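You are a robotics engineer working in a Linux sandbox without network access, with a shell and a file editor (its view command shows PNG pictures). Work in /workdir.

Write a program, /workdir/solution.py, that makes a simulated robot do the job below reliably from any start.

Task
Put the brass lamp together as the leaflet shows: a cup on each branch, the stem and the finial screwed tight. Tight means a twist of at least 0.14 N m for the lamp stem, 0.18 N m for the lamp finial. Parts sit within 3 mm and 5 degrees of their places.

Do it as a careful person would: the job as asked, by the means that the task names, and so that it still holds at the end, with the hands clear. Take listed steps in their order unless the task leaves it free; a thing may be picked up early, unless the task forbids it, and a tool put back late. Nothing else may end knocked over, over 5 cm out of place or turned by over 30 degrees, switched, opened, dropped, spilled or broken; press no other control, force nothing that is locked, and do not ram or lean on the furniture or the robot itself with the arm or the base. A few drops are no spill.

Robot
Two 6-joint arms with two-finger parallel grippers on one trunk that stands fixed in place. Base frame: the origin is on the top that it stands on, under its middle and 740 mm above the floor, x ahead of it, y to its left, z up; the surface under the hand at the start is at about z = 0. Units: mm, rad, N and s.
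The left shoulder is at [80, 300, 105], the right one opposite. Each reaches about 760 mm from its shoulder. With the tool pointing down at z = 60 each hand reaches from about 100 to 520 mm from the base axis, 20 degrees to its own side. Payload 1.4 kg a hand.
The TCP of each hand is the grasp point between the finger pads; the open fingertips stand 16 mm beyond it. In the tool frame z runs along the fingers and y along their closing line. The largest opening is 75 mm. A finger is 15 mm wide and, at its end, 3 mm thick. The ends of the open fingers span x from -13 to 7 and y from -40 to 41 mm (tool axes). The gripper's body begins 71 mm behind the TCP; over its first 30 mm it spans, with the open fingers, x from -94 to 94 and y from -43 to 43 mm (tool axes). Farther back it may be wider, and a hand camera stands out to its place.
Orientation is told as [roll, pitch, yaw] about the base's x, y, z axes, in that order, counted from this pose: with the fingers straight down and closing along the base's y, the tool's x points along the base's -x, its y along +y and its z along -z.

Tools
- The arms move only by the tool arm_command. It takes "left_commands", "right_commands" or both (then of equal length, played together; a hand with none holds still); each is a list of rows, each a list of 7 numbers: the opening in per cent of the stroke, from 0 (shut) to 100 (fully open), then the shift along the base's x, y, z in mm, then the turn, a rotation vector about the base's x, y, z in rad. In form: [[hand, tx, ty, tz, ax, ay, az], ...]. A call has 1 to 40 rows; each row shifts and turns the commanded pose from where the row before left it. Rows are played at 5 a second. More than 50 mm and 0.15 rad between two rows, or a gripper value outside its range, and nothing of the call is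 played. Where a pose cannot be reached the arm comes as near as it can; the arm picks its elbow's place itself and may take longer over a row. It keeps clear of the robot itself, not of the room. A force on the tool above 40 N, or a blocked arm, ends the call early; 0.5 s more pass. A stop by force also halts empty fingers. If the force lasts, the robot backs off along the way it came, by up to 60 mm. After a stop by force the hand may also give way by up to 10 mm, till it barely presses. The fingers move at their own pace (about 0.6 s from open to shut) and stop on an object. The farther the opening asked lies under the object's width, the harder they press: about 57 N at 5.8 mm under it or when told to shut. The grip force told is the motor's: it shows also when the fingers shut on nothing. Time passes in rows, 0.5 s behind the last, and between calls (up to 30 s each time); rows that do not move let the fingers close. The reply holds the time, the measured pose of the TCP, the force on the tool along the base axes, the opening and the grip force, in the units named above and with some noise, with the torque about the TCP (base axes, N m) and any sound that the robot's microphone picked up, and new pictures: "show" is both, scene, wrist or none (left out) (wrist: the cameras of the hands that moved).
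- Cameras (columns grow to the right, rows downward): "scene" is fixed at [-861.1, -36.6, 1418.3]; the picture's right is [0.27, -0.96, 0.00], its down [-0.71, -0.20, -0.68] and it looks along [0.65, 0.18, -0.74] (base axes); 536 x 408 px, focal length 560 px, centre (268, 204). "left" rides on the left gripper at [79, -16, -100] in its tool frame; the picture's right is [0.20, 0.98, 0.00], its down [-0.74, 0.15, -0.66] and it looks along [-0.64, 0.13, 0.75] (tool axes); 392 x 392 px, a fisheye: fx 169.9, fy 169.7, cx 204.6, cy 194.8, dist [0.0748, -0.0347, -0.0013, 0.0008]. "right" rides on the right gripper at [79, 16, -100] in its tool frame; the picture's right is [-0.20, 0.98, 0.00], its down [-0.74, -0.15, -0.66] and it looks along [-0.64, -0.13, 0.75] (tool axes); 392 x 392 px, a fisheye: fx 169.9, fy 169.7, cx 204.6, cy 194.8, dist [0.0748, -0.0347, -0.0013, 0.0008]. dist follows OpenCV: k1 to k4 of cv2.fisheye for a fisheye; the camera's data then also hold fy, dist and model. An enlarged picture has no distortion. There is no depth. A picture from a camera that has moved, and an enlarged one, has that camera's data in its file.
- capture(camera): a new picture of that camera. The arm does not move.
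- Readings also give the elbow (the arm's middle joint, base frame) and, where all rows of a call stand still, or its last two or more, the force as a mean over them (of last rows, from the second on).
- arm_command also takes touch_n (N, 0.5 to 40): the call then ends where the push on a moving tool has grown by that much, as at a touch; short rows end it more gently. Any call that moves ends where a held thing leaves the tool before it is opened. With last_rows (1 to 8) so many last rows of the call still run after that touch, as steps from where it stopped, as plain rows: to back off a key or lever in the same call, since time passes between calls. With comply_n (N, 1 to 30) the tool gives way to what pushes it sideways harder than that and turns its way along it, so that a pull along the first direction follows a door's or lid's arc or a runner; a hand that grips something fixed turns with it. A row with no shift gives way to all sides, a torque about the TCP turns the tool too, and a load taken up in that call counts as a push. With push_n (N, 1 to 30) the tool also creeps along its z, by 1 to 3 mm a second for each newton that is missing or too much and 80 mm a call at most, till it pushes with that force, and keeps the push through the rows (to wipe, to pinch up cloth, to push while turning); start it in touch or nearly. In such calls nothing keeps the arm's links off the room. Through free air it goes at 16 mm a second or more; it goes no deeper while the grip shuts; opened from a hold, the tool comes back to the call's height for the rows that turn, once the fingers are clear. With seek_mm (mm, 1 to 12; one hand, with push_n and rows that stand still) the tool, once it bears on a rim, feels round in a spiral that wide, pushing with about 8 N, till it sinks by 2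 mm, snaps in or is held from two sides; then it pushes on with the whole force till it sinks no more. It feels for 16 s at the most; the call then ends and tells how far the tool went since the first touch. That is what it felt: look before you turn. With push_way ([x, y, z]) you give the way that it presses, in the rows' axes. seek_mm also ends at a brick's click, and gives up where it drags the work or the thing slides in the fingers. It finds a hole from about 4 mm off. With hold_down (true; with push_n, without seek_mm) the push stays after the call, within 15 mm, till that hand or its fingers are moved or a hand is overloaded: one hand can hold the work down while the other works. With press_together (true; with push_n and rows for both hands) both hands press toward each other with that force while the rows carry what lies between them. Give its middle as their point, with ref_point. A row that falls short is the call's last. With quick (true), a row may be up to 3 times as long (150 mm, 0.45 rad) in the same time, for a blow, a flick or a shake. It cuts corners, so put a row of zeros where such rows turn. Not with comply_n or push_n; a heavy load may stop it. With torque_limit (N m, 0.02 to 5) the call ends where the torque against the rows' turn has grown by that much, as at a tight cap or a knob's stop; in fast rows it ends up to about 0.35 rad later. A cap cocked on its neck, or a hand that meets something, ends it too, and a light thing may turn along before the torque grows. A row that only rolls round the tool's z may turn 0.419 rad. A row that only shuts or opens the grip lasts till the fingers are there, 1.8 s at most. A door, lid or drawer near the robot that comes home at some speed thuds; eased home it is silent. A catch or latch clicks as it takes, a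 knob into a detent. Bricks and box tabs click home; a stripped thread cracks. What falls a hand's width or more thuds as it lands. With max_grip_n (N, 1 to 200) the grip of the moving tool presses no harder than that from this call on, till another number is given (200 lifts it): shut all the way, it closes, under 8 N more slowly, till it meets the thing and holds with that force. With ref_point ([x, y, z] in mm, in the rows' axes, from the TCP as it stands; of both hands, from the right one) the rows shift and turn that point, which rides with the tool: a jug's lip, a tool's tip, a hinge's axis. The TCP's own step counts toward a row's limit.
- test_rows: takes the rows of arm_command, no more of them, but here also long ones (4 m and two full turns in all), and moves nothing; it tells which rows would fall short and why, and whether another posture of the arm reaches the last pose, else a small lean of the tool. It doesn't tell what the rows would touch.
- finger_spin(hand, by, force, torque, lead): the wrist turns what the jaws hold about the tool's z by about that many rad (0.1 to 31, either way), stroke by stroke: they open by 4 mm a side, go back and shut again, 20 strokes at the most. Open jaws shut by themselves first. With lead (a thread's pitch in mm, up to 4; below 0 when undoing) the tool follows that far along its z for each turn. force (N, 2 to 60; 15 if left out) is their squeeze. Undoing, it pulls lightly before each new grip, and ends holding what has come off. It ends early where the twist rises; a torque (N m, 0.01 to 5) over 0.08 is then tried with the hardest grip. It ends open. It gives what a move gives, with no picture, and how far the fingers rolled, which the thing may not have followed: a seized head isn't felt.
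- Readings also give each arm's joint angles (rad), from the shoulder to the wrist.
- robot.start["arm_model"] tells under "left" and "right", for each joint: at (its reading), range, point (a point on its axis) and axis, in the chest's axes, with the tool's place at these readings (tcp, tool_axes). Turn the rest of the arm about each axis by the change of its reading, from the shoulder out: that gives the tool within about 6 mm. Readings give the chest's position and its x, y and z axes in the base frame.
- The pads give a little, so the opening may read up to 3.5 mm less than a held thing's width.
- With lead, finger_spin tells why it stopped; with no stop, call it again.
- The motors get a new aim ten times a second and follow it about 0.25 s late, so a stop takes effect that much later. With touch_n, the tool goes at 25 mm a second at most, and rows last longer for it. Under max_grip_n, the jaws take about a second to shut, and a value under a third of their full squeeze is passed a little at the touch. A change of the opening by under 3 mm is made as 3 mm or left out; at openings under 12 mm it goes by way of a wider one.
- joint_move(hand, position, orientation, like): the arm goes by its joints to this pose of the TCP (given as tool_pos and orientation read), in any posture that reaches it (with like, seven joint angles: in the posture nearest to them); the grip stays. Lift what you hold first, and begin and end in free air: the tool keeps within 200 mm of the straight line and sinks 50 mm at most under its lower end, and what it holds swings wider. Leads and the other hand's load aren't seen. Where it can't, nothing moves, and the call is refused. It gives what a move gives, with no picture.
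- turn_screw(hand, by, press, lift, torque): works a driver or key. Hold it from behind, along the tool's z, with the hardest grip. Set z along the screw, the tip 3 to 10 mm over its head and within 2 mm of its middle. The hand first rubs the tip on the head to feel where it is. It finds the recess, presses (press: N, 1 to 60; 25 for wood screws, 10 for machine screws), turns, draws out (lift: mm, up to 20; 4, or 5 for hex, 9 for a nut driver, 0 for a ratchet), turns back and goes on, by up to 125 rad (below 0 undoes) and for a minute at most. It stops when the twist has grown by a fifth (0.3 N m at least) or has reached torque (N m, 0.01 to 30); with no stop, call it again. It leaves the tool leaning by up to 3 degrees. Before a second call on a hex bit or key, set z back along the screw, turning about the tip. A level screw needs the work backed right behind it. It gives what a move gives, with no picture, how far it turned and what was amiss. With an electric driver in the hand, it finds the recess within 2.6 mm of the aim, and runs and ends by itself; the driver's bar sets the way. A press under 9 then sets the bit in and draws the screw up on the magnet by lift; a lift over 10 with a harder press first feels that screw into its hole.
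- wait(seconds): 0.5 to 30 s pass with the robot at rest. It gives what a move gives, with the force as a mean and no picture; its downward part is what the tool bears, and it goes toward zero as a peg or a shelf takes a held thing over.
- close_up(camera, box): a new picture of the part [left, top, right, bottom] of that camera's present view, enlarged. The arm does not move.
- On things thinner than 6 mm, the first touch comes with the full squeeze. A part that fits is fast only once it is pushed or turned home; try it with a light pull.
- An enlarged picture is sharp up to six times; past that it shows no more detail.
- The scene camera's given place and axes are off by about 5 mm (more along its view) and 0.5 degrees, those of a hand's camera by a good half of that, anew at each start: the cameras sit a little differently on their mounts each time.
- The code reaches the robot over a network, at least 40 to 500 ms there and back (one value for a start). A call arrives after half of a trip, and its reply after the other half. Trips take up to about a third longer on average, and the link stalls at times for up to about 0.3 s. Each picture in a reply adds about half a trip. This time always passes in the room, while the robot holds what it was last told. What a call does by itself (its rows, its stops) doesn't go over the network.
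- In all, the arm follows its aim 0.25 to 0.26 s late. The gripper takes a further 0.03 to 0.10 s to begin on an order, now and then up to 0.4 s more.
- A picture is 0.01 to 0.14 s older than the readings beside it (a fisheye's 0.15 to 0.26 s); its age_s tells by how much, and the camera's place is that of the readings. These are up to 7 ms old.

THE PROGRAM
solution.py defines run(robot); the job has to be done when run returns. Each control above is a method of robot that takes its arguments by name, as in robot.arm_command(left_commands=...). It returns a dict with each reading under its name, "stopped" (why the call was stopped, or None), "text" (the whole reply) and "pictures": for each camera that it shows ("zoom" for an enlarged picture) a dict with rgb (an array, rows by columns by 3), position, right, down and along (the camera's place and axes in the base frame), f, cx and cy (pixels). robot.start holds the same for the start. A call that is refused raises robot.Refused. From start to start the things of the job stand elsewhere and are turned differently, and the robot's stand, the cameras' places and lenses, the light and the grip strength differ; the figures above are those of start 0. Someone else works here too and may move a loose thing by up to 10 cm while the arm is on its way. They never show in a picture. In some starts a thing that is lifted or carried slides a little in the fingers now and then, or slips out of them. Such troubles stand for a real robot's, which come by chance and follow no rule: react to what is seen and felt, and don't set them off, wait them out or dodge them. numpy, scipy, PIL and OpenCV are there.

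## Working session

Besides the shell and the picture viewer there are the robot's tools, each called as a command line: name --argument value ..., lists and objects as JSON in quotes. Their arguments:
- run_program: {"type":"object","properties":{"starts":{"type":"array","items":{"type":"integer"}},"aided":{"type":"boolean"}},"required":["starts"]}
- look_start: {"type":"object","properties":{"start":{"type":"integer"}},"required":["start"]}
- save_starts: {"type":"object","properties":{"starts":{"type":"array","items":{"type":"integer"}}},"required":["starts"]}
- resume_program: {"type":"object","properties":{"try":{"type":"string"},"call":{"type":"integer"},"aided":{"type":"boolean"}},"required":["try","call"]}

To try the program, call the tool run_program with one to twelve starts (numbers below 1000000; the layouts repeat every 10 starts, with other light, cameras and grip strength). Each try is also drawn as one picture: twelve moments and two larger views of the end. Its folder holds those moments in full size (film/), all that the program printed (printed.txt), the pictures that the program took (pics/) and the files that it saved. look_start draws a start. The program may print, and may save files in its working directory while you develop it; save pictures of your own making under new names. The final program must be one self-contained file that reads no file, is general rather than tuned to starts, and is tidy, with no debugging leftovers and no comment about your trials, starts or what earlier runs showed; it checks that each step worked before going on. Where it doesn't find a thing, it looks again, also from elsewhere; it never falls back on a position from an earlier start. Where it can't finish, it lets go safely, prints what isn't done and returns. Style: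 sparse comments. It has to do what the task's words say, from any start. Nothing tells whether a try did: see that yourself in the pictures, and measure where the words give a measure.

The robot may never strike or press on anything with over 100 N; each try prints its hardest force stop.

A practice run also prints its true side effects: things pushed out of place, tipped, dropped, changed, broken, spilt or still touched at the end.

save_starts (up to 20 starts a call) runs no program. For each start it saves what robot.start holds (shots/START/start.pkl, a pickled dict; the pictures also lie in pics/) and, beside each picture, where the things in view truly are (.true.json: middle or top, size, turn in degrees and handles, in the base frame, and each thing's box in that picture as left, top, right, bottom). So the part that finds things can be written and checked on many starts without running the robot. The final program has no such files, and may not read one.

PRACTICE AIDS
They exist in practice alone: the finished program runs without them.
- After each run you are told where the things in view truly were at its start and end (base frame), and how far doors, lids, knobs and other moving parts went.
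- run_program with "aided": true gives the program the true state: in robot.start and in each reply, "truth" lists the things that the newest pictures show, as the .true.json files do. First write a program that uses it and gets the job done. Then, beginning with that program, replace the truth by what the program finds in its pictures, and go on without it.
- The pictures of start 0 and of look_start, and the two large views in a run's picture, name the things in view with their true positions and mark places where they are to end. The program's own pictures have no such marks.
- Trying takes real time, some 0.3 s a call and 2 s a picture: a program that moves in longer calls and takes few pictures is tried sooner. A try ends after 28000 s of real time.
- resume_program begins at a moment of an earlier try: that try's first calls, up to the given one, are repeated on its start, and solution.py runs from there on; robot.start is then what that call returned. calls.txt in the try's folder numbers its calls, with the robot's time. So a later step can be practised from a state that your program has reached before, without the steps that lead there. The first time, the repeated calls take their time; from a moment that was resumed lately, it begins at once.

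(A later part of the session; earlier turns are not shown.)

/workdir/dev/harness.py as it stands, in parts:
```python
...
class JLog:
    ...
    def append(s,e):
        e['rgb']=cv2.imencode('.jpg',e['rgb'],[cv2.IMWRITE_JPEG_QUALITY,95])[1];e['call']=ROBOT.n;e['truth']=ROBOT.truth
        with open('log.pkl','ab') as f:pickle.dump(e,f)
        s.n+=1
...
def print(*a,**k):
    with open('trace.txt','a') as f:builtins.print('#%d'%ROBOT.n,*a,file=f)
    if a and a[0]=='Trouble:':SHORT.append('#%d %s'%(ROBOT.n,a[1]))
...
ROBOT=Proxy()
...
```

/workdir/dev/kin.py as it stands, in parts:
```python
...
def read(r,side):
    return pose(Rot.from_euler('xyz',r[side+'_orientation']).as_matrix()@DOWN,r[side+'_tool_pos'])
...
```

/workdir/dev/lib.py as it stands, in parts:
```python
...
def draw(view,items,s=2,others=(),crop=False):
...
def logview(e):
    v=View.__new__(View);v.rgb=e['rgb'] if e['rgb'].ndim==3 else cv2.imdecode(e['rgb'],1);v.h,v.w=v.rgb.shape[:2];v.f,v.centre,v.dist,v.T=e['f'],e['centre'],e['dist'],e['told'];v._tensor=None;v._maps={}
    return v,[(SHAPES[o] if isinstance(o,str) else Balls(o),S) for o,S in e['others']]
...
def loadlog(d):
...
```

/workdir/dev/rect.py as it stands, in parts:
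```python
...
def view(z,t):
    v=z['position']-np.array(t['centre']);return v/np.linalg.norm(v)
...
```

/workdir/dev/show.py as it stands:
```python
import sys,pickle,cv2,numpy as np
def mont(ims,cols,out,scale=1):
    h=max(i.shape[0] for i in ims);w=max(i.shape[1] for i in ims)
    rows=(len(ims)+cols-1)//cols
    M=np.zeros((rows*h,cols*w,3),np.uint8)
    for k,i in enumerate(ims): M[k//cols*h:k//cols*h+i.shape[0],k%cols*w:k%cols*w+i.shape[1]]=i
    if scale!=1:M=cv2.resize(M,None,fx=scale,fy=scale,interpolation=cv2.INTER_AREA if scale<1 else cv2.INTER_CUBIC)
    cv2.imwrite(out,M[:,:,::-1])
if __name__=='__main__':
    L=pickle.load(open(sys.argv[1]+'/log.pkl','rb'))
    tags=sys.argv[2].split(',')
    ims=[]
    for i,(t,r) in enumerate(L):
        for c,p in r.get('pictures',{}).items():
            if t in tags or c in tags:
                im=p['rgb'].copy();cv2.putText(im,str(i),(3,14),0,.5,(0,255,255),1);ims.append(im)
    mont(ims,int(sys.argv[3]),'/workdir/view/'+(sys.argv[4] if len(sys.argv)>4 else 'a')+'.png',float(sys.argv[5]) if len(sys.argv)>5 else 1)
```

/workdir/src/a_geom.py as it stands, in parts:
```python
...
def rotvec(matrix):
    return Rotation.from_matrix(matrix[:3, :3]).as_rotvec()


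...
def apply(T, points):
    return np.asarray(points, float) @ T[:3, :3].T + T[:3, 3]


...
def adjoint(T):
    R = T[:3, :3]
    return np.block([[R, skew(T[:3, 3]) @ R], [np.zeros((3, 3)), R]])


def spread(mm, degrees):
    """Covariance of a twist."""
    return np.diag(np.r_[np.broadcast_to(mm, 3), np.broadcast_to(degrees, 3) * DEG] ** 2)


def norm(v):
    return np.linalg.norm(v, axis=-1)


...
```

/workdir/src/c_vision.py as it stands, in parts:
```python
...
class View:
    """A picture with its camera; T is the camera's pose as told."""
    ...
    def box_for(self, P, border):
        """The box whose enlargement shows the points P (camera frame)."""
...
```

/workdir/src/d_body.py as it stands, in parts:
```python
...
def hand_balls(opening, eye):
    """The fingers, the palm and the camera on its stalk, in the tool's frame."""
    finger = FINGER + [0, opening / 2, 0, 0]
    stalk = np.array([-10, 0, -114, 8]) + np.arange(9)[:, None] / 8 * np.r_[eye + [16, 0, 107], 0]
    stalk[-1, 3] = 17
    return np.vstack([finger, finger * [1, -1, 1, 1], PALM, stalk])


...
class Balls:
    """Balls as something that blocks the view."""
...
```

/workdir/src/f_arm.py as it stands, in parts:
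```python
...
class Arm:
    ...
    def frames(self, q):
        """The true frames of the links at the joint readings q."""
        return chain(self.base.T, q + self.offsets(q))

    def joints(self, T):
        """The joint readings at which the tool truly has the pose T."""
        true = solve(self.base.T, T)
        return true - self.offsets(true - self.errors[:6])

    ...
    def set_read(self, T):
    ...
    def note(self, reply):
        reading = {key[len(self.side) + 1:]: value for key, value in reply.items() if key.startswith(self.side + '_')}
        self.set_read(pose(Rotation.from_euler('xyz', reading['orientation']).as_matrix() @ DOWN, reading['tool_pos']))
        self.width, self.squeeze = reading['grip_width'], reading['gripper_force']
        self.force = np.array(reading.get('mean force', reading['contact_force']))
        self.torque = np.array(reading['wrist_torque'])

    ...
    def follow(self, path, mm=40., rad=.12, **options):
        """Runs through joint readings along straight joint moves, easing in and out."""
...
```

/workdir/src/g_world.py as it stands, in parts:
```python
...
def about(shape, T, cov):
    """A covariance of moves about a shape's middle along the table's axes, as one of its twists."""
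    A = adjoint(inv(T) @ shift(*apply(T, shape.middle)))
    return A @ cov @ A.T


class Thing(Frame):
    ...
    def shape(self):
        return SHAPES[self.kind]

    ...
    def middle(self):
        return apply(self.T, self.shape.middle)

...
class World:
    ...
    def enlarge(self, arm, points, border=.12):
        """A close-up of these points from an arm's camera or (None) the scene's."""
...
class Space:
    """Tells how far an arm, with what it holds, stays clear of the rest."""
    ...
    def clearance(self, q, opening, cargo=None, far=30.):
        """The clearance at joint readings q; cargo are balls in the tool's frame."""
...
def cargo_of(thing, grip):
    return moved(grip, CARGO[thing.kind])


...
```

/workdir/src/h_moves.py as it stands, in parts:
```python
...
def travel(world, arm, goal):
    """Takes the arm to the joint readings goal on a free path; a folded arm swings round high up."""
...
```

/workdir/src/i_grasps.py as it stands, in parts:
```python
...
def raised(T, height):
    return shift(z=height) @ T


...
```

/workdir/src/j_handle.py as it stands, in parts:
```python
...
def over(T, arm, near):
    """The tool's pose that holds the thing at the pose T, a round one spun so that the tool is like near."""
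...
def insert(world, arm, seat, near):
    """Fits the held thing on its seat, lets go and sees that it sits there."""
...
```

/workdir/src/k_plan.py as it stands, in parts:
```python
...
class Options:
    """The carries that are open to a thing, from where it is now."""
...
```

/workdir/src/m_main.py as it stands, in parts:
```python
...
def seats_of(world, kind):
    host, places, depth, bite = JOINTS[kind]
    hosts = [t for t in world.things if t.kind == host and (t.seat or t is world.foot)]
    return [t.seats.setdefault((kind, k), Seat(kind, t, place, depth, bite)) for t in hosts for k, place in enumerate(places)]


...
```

```bash
cd /workdir; cat runs/018_start44/trace.txt runs/019_start48/trace.txt | cut -d' ' -f2- | sed 's/\[ */[/g; s/  */ /g'
```

```text
1.5 q [0.78 0.82 1.25] J [0.78 0.82 1.25] Q0.76 read [479.78 -0.13] true [484.72 6.6 ] model [486.6 4.95] F [-2.6 -1.4 -0.6]
1.3 q [0.78 0.8 1.26] J [0.78 0.81 1.25] Q0.76 read [481.47 0.87] true [486.47 7.33] model [488.29 5.99] F [-3.69 -1.45 -1.37]
1.1 q [0.78 0.82 1.25] J [0.78 0.82 1.25] Q0.75 read [479.83 -1.46] true [484.77 4.96] model [486.67 3.56] F [4.25 1.93 1.27]
1 q [0.78 0.81 1.25] J [0.78 0.81 1.25] Q0.76 read [480.2 -0.11] true [485.39 6.22] model [487.03 4.95] F [-0.13 -0.11 -0.3 ]
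0.9 q [0.78 0.81 1.25] J [0.78 0.81 1.25] Q0.75 read [480.2 -0.12] true [485.49 6.33] model [487.03 4.95] F [0.88 0.69 0.59]
0.8 q [0.78 0.8 1.25] J [0.78 0.8 1.25] Q0.76 read [482.52 1.08] true [486.97 7.99] model [489.31 6.26] F [-4.22 -1.46 -1.53]
0.72 q [0.82 0.73 1.28] J [0.82 0.73 1.28] Q0.76 read [487.77 1.09] true [492.47 7.74] model [494.59 6.27] F [-3.87 -1.33 -1.01]
0.65 q [0.85 0.68 1.3 ] J [0.85 0.68 1.3 ] Q0.75 read [491.68 0.3 ] true [496.16 6.49] model [498.53 5.47] F [-3.95 -1.47 -1.25]
0.58 q [0.9 0.61 1.34] J [0.89 0.61 1.33] Q0.75 read [495.67 -0.31] true [499.22 5.69] model [502.55 4.81] F [-0.86 -0.02 0. ]
0.52 q [0.97 0.47 1.41] J [0.96 0.48 1.41] Q0.75 read [498.89 -2.73] true [501.29 1.16] model [505.9 2.17] F [3.04 1.08 0.74]
0.46 q [1.02 0.36 1.47] J [1.02 0.36 1.46] Q0.75 read [501.64 -0.67] true [503.77 6.19] model [508.69 4.3 ] F [2.51 1.01 0.52]
0.4 q [1.04 0.33 1.48] J [1.03 0.35 1.47] Q0.75 read [502.66 0. ] true [502.05 3.09] model [509.69 5.03] F [1.98 0.82 0.57]
0.35 q [1.03 0.34 1.47] J [1.03 0.35 1.47] Q0.74 read [503.57 0.54] true [503.09 3.09] model [510.58 5.65] F [1.23 0.94 0. ]
0.3 q [1.04 0.32 1.48] J [1.03 0.34 1.47] Q0.74 read [504.29 0.79] true [503.95 4.06] model [511.3 5.94] F [-1.27 -0.11 -0.14]
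0.4 q [1.01 0.39 1.44] J [1.01 0.39 1.44] Q0.73 read [503.65 -0.1 ] true [503.26 2.99] model [510.64 5.03] F [1.04 0.84 -0.54]
0.52 q [0.94 0.52 1.38] J [0.94 0.53 1.38] Q0.75 read [499.66 0.45] true [499.98 1.49] model [506.58 5.6 ] F [-4.47 -1.81 -2.1 ]
0.65 q [0.86 0.67 1.3 ] J [0.86 0.67 1.3 ] Q0.76 read [493.3 -1.49] true [497.62 4.15] model [500.15 3.67] F [-0.18 0.06 -1.6 ]
0.8 q [0.78 0.8 1.25] J [0.78 0.81 1.25] Q0.76 read [482.41 0.51] true [487.55 7.21] model [489.2 5.68] F [4.89 1.79 1.47]
1.1 q [0.77 0.82 1.25] J [0.77 0.82 1.24] Q0.76 read [480.01 2.23] true [484.88 9.01] model [486.79 7.4 ] F [-0.8 -0.59 -0.46]
1.5 q [0.77 0.82 1.24] J [0.77 0.82 1.24] Q0.73 read [481.06 1.1 ] true [468.07 -3.16] model [469.79 -7.9 ] F [-3.4 -2.4 -1.7]
1.3 q [0.77 0.82 1.24] J [0.77 0.82 1.24] Q0.73 read [480.49 0.21] true [467.43 -3.87] model [469.23 -8.7 ] F [0.44 0.54 0.63]
1.1 q [0.78 0.81 1.25] J [0.78 0.82 1.25] Q0.73 read [481.06 0.92] true [467.53 -3.49] model [469.81 -8. ] F [-4.32 -2.17 -1.55]
1 q [0.78 0.82 1.25] J [0.78 0.82 1.25] Q0.73 read [479.76 0.01] true [466.49 -4.52] model [468.5 -8.78] F [0.16 0.2 -0.73]
0.9 q [0.78 0.82 1.25] J [0.78 0.83 1.25] Q0.74 read [479.56 -1.07] true [466.53 -5.71] model [468.28 -9.83] F [-0.49 -0.1 -1. ]
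0.8 q [0.79 0.79 1.26] J [0.79 0.79 1.26] Q0.74 read [482.26 1.49] true [469.23 -2.97] model [471.03 -7.43] F [-4.71 -2.86 -1.87]
0.72 q [0.83 0.73 1.28] J [0.83 0.73 1.28] Q0.73 read [487.71 -0.81] true [473.89 -5.32] model [476.51 -9.86] F [-5.07 -2.89 -2.05]
0.65 q [0.87 0.66 1.32] J [0.87 0.66 1.32] Q0.73 read [492.4 0.47] true [478.16 -4.58] model [481.28 -8.72] F [-4.54 -2.63 -1.83]
0.58 q [0.91 0.58 1.35] J [0.91 0.58 1.35] Q0.74 read [496.91 -0.53] true [481.17 -6.28] model [485.85 -9.81] F [-4.04 -2.17 -1.88]
0.52 q [0.93 0.54 1.37] J [0.93 0.55 1.36] Q0.74 read [499.37 -0.04] true [482.61 -6.36] model [488.35 -9.45] F [-4.84 -2.68 -1.85]
0.46 q [0.97 0.47 1.34] J [0.96 0.47 1.34] Q0.74 read [517.05 2.62] true [499.75 -6.39] model [506.15 -8.51] F [-5.21 -3.03 -3.07]
0.4 q [0.93 0.53 1.37] J [0.93 0.54 1.36] Q0.74 read [500.94 -0.12] true [484.65 -6.99] model [489.92 -9.66] F [-3.74 -2.06 -1.58]
0.35 q [0.97 0.46 1.34] J [0.97 0.47 1.34] Q0.74 read [517.28 2.17] true [500.01 -6.78] model [506.38 -8.96] F [-5.7 -3.6 -3.29]
0.3 q [0.95 0.51 1.37] J [0.94 0.52 1.36] Q0.73 read [504.23 -0.65] true [488.54 -7.72] model [493.22 -10.45] F [-5.1 -2.59 -2.69]
0.4 q [0.93 0.54 1.37] J [0.93 0.55 1.37] Q0.73 read [497.45 -2.44] true [481.72 -9.33] model [486.41 -11.57] F [4.34 2.82 0.66]
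0.52 q [0.92 0.55 1.38] J [0.92 0.56 1.37] Q0.74 read [495.41 1.04] true [479.69 -4.9 ] model [484.38 -8.04] F [-2.75 -1.03 -1.77]
0.65 q [0.87 0.64 1.37] J [0.88 0.64 1.37] Q0.73 read [482.46 -1.52] true [468.15 -6.1 ] model [471.35 -9.53] F [0.99 0.91 -0.03]
0.8 q [0.82 0.74 1.32] J [0.82 0.74 1.32] Q0.73 read [476.75 -1.36] true [463.25 -5.58] model [465.55 -9.31] F [1.16 0.6 -0.24]
1.1 q [0.79 0.79 1.28] J [0.8 0.79 1.28] Q0.73 read [476.75 -1.62] true [463.8 -6.12] model [465.5 -9.86] F [4.84 2.92 1.72]
```

```bash
cd /workdir/dev; export OMP_NUM_THREADS=1; cat > t.py <<'E'
from harness import *
from builtins import print
w=pickle.load(open('../runs/017_start48/ck595.pkl','rb'));a=w.arms['left'];th=a.held;seat=seats_of(w,'dish')[0]
leg=Options(w,th).to(seat.T,seat.depth+16);near=leg.second.tools[leg.g,leg.j]
goal=a.joints(over(raised(seat.T,seat.depth+16),a,near));S=Space(w,a);cargo=cargo_of(th,th.local)
print(a.q,goal,S.clearance(np.array([a.q,goal]),a.width,cargo),S.clearance(np.array([a.q,goal]),a.width))
q=np.linspace(a.q,goal,12);print(S.clearance(q,a.width,cargo),a.frames(q)[:,6,:3,3].round().tolist())
print(w.leaflet.T[:3,3])
E
python t.py
```

```text
[-0.06  0.26  1.97  0.16  1.53 -0.04] [-0.3  -0.27  1.49  1.15  1.58  0.03] [ 8.62 16.64] [ 8.62 30.  ]
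[  8.62  -2.27 -13.3   -8.03  -2.86   0.16  10.8   21.65  27.76  15.81   0.53  16.64] [[505.0, 268.0, 39.0], [500.0, 259.0, 63.0], [494.0, 251.0, 88.0], [484.0, 243.0, 112.0], [473.0, 236.0, 137.0], [459.0, 230.0, 160.0], [444.0, 224.0, 183.0], [426.0, 220.0, 206.0], [406.0, 217.0, 227.0], [384.0, 215.0, 247.0], [361.0, 214.0, 265.0], [336.0, 215.0, 282.0]]
[477.46  79.61  -0.  ]
```

```bash
cd /workdir/dev; export OMP_NUM_THREADS=1; cat ../runs/017_start48/pics/20[34]_zoom.json | tr -d ' \n' | cut -c1-900; echo; cat > t.py <<'E'
from harness import *
from builtins import print
from show import mont
L=loadlog('../runs/017_start48');w=pickle.load(open('../runs/017_start48/ck184.pkl','rb'));a=w.arms['left']
th=[t for t in w.things if t.kind=='branch' and norm(t.middle[:2]-[646,345])<9][0]
e=L[113];v,o=logview(e);print([t for t in e['truth']]);print(e['cam'][:3,3],e['told'][:3,3],th.middle)
prior=inv(e['cam'])@th.T;ims=[draw(v,[(th.shape,prior)],s=1.2)]
f=fit(v,th.shape,prior,about(th.shape,th.T,spread((12,12,2),(1,1,3))),(),5);print(f.quality,apply(e['cam']@f.T,th.shape.middle));ims.append(draw(v,[(th.shape,f.T)],s=1.2))
ims.append(cv2.resize(cv2.imread('../runs/017_start48/pics/203_zoom.png')[:,:,::-1],None,fx=1.2,fy=1.2))
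mont(ims,3,'../view/a.png')
E
python t.py
```

```text
[{'name': 'lamp foot', 'centre': [344.0, 216.0, 60.0], 'size': [132.0, 132.0, 119.0], 'yaw': 137.0, 'tilt': 0, 'foot_top_z': [0.0, 119.0]}, {'name': 'lamp branch', 'centre': [652.0, 345.0, 21.0], 'size': [94.0, 22.0, 52.0], 'yaw': 66.0, 'tilt': 8, 'foot_top_z': [-11.0, 53.0]}, {'name': 'oil cup', 'centre': [192.0, 261.0, 16.0], 'size': [45.0, 45.0, 32.0], 'yaw': -113.0, 'tilt': 0, 'foot_top_z': [0.0, 32.0]}, {'name': 'lamp branch', 'centre': [292.0, 264.0, 112.0], 'size': [94.0, 22.0, 52.0], 'yaw': 137.0, 'tilt': 2, 'foot_top_z': [85.0, 139.0]}, {'name': 'oil cup', 'centre': [-34.0, 148.0, 16.0], 'size': [45.0, 45.0, 32.0], 'yaw': -26.0, 'tilt': 0, 'foot_top_z': [0.0, 32.0]}, {'name': 'lamp branch', 'centre': [374.0, 280.0, 112.0], 'size': [94.0, 22.0, 52.0], 'yaw': 65.0, 'tilt': 2, 'foot_top_z': [85.0, 139.0]}, {'name': 'oil cup', 'centre': [140.0, -12.0, 16.0], 'size': [45.0, 45.0, 32.0], 'yaw': 55.0, 'tilt': 0, 'foot_top_z': [0.0, 32.0]}, {'name': 'lamp branch', 'centre': [615.0, 607.0, 21.0], 'size': [94.0, 22.0, 52.0], 'yaw': -64.0, 'tilt': 8, 'foot_top_z': [-11.0, 53.0]}, {'name': 'oil cup', 'centre': [162.0, 131.0, 16.0], 'size': [45.0, 45.0, 32.0], 'yaw': 170.0, 'tilt': 0, 'foot_top_z': [0.0, 32.0]}, {'name': 'lamp branch', 'centre': [283.0, 182.0, 112.0], 'size': [94.0, 22.0, 52.0], 'yaw': -151.0, 'tilt': 2, 'foot_top_z': [85.0, 139.0]}, {'name': 'oil cup', 'centre': [197.0, -104.0, 16.0], 'size': [45.0, 45.0, 32.0], 'yaw': -78.0, 'tilt': 0, 'foot_top_z': [0.0, 32.0]}, {'name': 'drip dish', 'centre': [518.0, 270.0, 5.0], 'size': [59.0, 59.0, 10.0], 'yaw': 71.0, 'tilt': 0, 'foot_top_z': [0.0, 10.0]}, {'name': 'ball spacer', 'centre': [281.0, 307.0, 11.0], 'size': [36.0, 34.0, 22.0], 'yaw': -102.0, 'tilt': 0,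 'foot_top_z': [0.0, 22.0]}, {'name': 'oil bowl', 'centre': [276.0, 57.0, 11.0], 'size': [96.0, 96.0, 22.0], 'yaw': 51.0, 'tilt': 0, 'foot_top_z': [0.0, 22.0]}, {'name': 'lamp stem', 'centre': [386.0, 38.0, 14.0], 'size': [32.0, 32.0, 139.0], 'yaw': -122.0, 'tilt': 92, 'foot_top_z': [-4.0, 32.0]}, {'name': 'lamp finial', 'centre': [274.0, 435.0, 13.0], 'size': [26.0, 26.0, 58.0], 'yaw': -2.0, 'tilt': 92, 'foot_top_z': [-1.0, 26.0]}]
[496.18 316.19 396.52] [493.8 319.1 411.6] [645.85 344.6   21.1 ]
0.360122243530638 [619.55 332.04  16.45]cat: '../runs/017_start48/pics/20[34]_zoom.json': No such file or directory
[ WARN:0@1.990] global loadsave.cpp:275 findDecoder imread_('../runs/017_start48/pics/203_zoom.png'): can't open/read file: check file path/integrity
Traceback (most recent call last):
  File "/workdir/dev/t.py", line 9, in <module>
    ims.append(cv2.resize(cv2.imread('../runs/017_start48/pics/203_zoom.png')[:,:,::-1],None,fx=1.2,fy=1.2))
                          ~~~~~~~~~~~~~~~~~~~~~~~~~~~~~~~~~~~~~~~~~~~~~~~~~~~^^^^^^^^^^
TypeError: 'NoneType' object is not subscriptable
```

View /workdir/view/a.png

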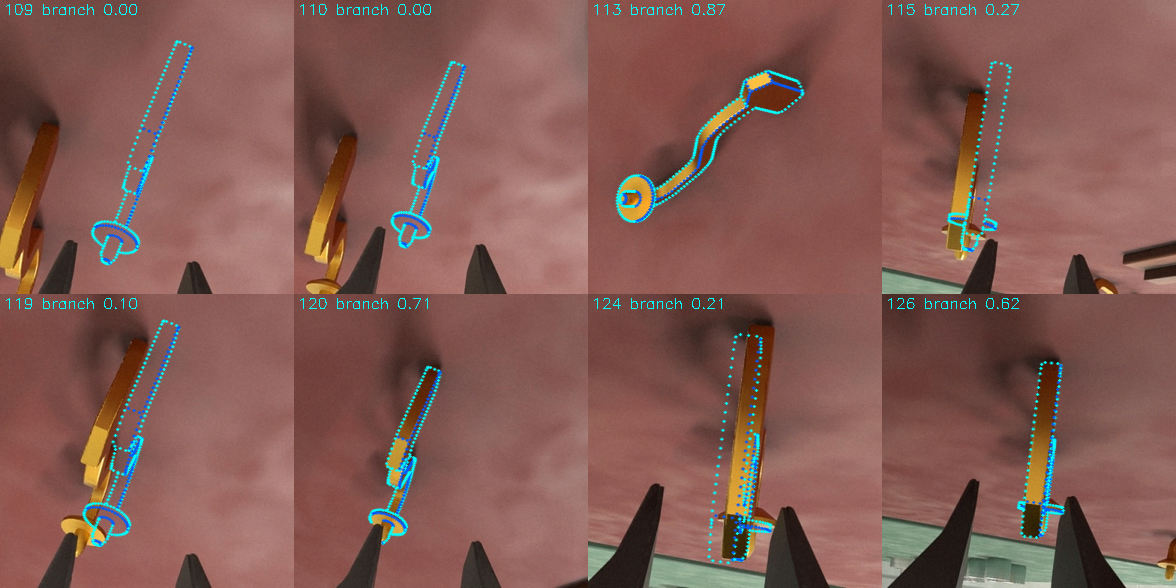

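```bash
cd /workdir; cat > solution.py <<'E'
import sys;sys.path.insert(0,'/workdir/dev')
import harness as H
from harness import *
@guarded
def run(robot):
    ROBOT.n=204;w=pickle.load(open('/workdir/runs/017_start48/ck184.pkl','rb'));a=w.arms['left']
    th=[t for t in w.things if t.kind=='branch' and norm(t.middle[:2]-[646,345])<9][0]
    r=robot.wait(seconds=.5);a.note(r);a.aim=a.read.copy();q0=a.q.copy()
    def look(tag):
        pts=apply(th.T,th.shape.hull*2-th.shape.middle);v=w.enlarge(a,pts)
        prior=inv(a.camera.T)@th.T;A=adjoint(inv(prior));f=fit(v,th.shape,prior,A@spread(12,2)@A.T,[(Balls(hand_balls(75,a.mount[:3,3])),inv(a.camera.local))],5)
        S=a.camera.T@f.T
        print(tag,'q',a.q,'Q%.2f'%f.quality,'shift',apply(S,th.shape.middle)-th.middle,'rot',rotvec(S@inv(th.T))/DEG,'F',a.force)
    print(r['text'][:900])
    look('now');a.note(robot.wait(seconds=8));look('later')
    for d in ([0,-.1,.15,0,0,0],[0,0,0,0,0,0],[0,-.2,.4,-.1,0,0],[0,0,0,0,0,0],[0,.15,0,-.15,0,0],[0,0,0,0,0,-1],[0,.1,-.2,.1,0,0],[0,0,0,0,0,0]):
        a.follow([q0+d],rest=1);look('moved')
E
```

```text
(no output)
```

resume_program --try "017_start48" --call 204

```text
start 48: the program ran to its end; ended at 288 s after 20 calls; force stops 0; side effects: none; picture: runs/020_start48/film.png
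truly, at the start (base frame, mm): lamp foot middle [344.0, 216.0, 60.0], turned 137.0 degrees; lamp branch middle [652.0, 345.0, 21.0], turned 66.0 degrees; oil cup middle [192.0, 261.0, 16.0], turned -113.0 degrees; lamp branch middle [373.0, 353.0, 21.0], turned 132.0 degrees; oil cup middle [-34.0, 148.0, 16.0], turned -26.0 degrees; lamp branch middle [449.0, 302.0, 21.0], turned 39.0 degrees; oil cup middle [140.0, -12.0, 16.0], turned 55.0 degrees; lamp branch middle [615.0, 607.0, 21.0], turned -64.0 degrees; oil cup middle [162.0, 131.0, 16.0], turned 170.0 degrees; lamp branch middle [180.0, 377.0, 21.0], turned 114.0 degrees; oil cup middle [197.0, -104.0, 16.0], turned -78.0 degrees; drip dish middle [518.0, 270.0, 5.0], turned 71.0 degrees; ball spacer middle [281.0, 307.0, 11.0], turned -102.0 degrees; oil bowl middle [276.0, 57.0, 11.0], turned 51.0 degrees; lamp stem middle [386.0, 38.0, 14.0], turned -122.0 degrees; lamp finial middle [274.0, 435.0, 13.0], turned -2.0 degrees
truly, at the end (base frame, mm): lamp foot middle [344.0, 216.0, 60.0], turned 137.0 degrees; lamp branch middle [652.0, 345.0, 21.0], turned 66.0 degrees; oil cup middle [192.0, 261.0, 16.0], turned -113.0 degrees; lamp branch middle [292.0, 264.0, 112.0], turned 137.0 degrees; oil cup middle [-34.0, 148.0, 16.0], turned -26.0 degrees; lamp branch middle [374.0, 280.0, 112.0], turned 65.0 degrees; oil cup middle [140.0, -12.0, 16.0], turned 55.0 degrees; lamp branch middle [615.0, 607.0, 21.0], turned -64.0 degrees; oil cup middle [162.0, 131.0, 16.0], turned 170.0 degrees; lamp branch middle [283.0, 182.0, 112.0], turned -151.0 degrees; oil cup middle [197.0, -104.0, 16.0], turned -78.0 degrees; drip dish middle [518.0, 270.0, 5.0], turned 71.0 degrees; ball spacer middle [281.0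, 307.0, 11.0], turned -102.0 degrees; oil bowl middle [276.0, 57.0, 11.0], turned 51.0 degrees; lamp stem middle [386.0, 38.0, 14.0], turned -122.0 degrees; lamp finial middle [274.0, 435.0, 13.0], turned -2.0 degrees
calls 224 time 288 real 16 cpu 3
```

```bash
cd /workdir; cat runs/020_start48/trace.txt | cut -d' ' -f2- | sed 's/\[ */[/g; s/  */ /g'
```

```text
time: 260.6
[523.6, 392.9, 308.4]
[-0.653, 0.157, 1.838]
[-0.1, 0.8, -0.2]
force: [1.21, 0.34, 1.28]
[0.03, 0.01, -0.02]
28.4
0.2
angles: [-0.353, 0.38, 0.0, 0.84, 1.274, 1.395, 1.599]
[171.0, 340.9, 350.1]
[260.3, -260.0, 247.0]
[0.004, -0.593, 0.192]
[-0.2, -0.5, 0.6]
force: [-0.07, 0.03, -0.22]
[-0.01, 0.01, 0.0]
74.9
0.1
angles: [0.195, -0.503, 0.0, 1.751, 1.3, 1.569, 0.002]
[-44.9, -320.9, 335.9]
position: [0.1, -0.0, 105.1]
axes: [[1.0, 0.0, 0.0], [0.0, 1.0, 0.0], [0.0, 0.0, 1.0]]
now q [0.35 0.38 0.83 1.28 1.4 1.6 ] Q0.71 shift [2.56 -2.82 0.74] rot [-0.17 -0.31 -0.32] F [1.21 0.34 1.28]
later q [0.35 0.38 0.83 1.28 1.4 1.6 ] Q0.73 shift [2.26 -2.92 1.2 ] rot [-0.4 -0.11 -0.4 ] F [0.09 0.05 -0.2 ]
moved q [0.35 0.28 0.98 1.27 1.39 1.6 ] Q0.73 shift [2.42 -4.46 0.41] rot [-0.28 -0.15 -0.52] F [-1.5 -0.5 -1.9]
moved q [0.35 0.38 0.85 1.27 1.39 1.6 ] Q0.72 shift [1.85 -2.32 1.43] rot [-0.5 -0.12 -0.4 ] F [3.9 1.3 3.3]
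moved q [0.35 0.18 1.23 1.18 1.39 1.6 ] Q0.73 shift [2.66 -2.36 -0.45] rot [-0.28 -0.23 -0.24] F [2.2 0.6 1.8]
moved q [0.35 0.38 0.84 1.27 1.39 1.6 ] Q0.72 shift [2.03 -1.77 0.8 ] rot [-0.29 -0.21 -0.29] F [1.6 0.5 2.6]
moved q [0.35 0.52 0.84 1.13 1.39 1.6 ] Q0.69 shift [2.34 -2.32 0.77] rot [-0.5 -0.03 -0.38] F [-4.7 -2.2 -3.5]
moved q [0.35 0.38 0.85 1.27 1.39 0.6 ] Q0.75 shift [2.7 -2.58 0.07] rot [-0.14 -0.2 -0.29] F [0.6 0.8 -1. ]
moved q [0.35 0.47 0.66 1.36 1.39 1.59] Q0.71 shift [1.93 -3.35 0.16] rot [-0.41 0.03 -0.46] F [5.8 2.6 3.9]
moved q [0.35 0.38 0.85 1.27 1.39 1.59] Q0.71 shift [2.62 -3.33 0.56] rot [-0.29 -0.12 -0.45] F [1.7 1.4 2.1]
```

```bash
cd /workdir; python - <<'E'
s=open('solution.py').read()
s=s[:s.index("    print(r['text']")]+'''    qa=np.array([.1,.62,1.1,1.1,1.57,0]);qb=np.array([.1,.87,.6,1.35,1.57,0])
    H.travel(w,a,qa)
    for q in (qa,qb,qa,qb+[0,-.03,.1,-.07,0,0]):
        a.follow([q]);t0=ROBOT.t;vs=[]
        pts=apply(th.T,th.shape.hull*1.6-.6*th.shape.middle)
        box=a.view.box_for(apply(inv(a.camera.T),pts),.1).tolist()
        for k in range(5):
            r=robot.close_up(camera='left',box=box);vs.append((View(r['pictures']['zoom']),r['time']-t0))
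            if k>1:robot.wait(seconds=.5)
        out=[]
        for v,t in vs:
            a.set_read(v.T@inv(a.mount))
            prior=inv(a.camera.T)@th.T;A=adjoint(inv(prior));f=fit(v,th.shape,prior,A@spread(8,1)@A.T,[(Balls(hand_balls(28,a.mount[:3,3])),inv(a.camera.local))],5)
            out.append('%.1fs Q%.2f %s'%(t,f.quality,(apply(a.camera.T@f.T,th.shape.middle)-th.middle).round(1)))
        print(a.q[1:4],*out)
'''
open('solution.py','w').write(s)
E
```

```text
(no output)
```

resume_program --try "017_start48" --call 204

```text
start 48: the program ran to its end; ended at 266 s after 4 calls; force stops 0; side effects: none; picture: runs/021_start48/film.png
truly, at the start (base frame, mm): lamp foot middle [344.0, 216.0, 60.0], turned 137.0 degrees; lamp branch middle [652.0, 345.0, 21.0], turned 66.0 degrees; oil cup middle [192.0, 261.0, 16.0], turned -113.0 degrees; lamp branch middle [373.0, 353.0, 21.0], turned 132.0 degrees; oil cup middle [-34.0, 148.0, 16.0], turned -26.0 degrees; lamp branch middle [449.0, 302.0, 21.0], turned 39.0 degrees; oil cup middle [140.0, -12.0, 16.0], turned 55.0 degrees; lamp branch middle [615.0, 607.0, 21.0], turned -64.0 degrees; oil cup middle [162.0, 131.0, 16.0], turned 170.0 degrees; lamp branch middle [180.0, 377.0, 21.0], turned 114.0 degrees; oil cup middle [197.0, -104.0, 16.0], turned -78.0 degrees; drip dish middle [518.0, 270.0, 5.0], turned 71.0 degrees; ball spacer middle [281.0, 307.0, 11.0], turned -102.0 degrees; oil bowl middle [276.0, 57.0, 11.0], turned 51.0 degrees; lamp stem middle [386.0, 38.0, 14.0], turned -122.0 degrees; lamp finial middle [274.0, 435.0, 13.0], turned -2.0 degrees
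truly, at the end (base frame, mm): lamp foot middle [344.0, 216.0, 60.0], turned 137.0 degrees; lamp branch middle [652.0, 345.0, 21.0], turned 66.0 degrees; oil cup middle [192.0, 261.0, 16.0], turned -113.0 degrees; lamp branch middle [292.0, 264.0, 112.0], turned 137.0 degrees; oil cup middle [-34.0, 148.0, 16.0], turned -26.0 degrees; lamp branch middle [374.0, 280.0, 112.0], turned 65.0 degrees; oil cup middle [140.0, -12.0, 16.0], turned 55.0 degrees; lamp branch middle [615.0, 607.0, 21.0], turned -64.0 degrees; oil cup middle [162.0, 131.0, 16.0], turned 170.0 degrees; lamp branch middle [283.0, 182.0, 112.0], turned -151.0 degrees; oil cup middle [197.0, -104.0, 16.0], turned -78.0 degrees; drip dish middle [518.0, 270.0, 5.0], turned 71.0 degrees; ball spacer middle [281.0, 307.0, 11.0], turned -102.0 degrees; oil bowl middle [276.0, 57.0, 11.0], turned 51.0 degrees; lamp stem middle [386.0, 38.0, 14.0], turned -122.0 degrees; lamp finial middle [274.0, 435.0, 13.0], turned -2.0 degrees
calls 208 time 266 real 4 cpu 2; Traceback (most recent call last):
  File "/workdir/dev/harness.py", line 48, in run
    try:body(r)
        ~~~~^^^
  File "solution.py", line 21, in run
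    r=robot.close_up(camera='left',box=box);vs.append((View(r['pictures']['zoom']),r['time']-t0))
                                                                                   ~^^^^^^^^
KeyError: 'time'
```

```bash
cd /workdir; cat runs/021_start48/trace.txt | cut -d' ' -f2- | sed 's/\[ */[/g; s/  */ /g'
```

```text
Traceback (most recent call last):
 File "/workdir/dev/harness.py", line 48, in run
 try:body(r)
 ~~~~^^^
 File "solution.py", line 21, in run
 r=robot.close_up(camera='left',box=box);vs.append((View(r['pictures']['zoom']),r['time']-t0))
 ~^^^^^^^^
'time'
```

```bash
cd /workdir; wc -l src/*.py dev/*.py
```

```text
   255 src/a_geom.py
    76 src/b_parts.py
   190 src/c_vision.py
   102 src/d_body.py
    80 src/e_belief.py
   153 src/f_arm.py
   220 src/g_world.py
    99 src/h_moves.py
   161 src/i_grasps.py
   244 src/j_handle.py
   138 src/k_plan.py
   276 src/l_find.py
   178 src/m_main.py
    44 dev/batch.py
    21 dev/cal0.py
    19 dev/cal1.py
    40 dev/cal2.py
    24 dev/cal3.py
    14 dev/data.py
    23 dev/dry.py
    37 dev/ex.py
    75 dev/exp.py
    18 dev/geo0.py
    79 dev/geo1.py
    18 dev/grect.py
    72 dev/harness.py
    39 dev/kin.py
    20 dev/kin0.py
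    81 dev/lib.py
    20 dev/mont.py
    21 dev/mos.py
    17 dev/ortho.py
    27 dev/plot.py
    18 dev/reach.py
    34 dev/rect.py
    17 dev/show.py
    29 dev/sim.py
    13 dev/sl.py
     3 dev/sub.py
    10 dev/t.py
  3005 total
```

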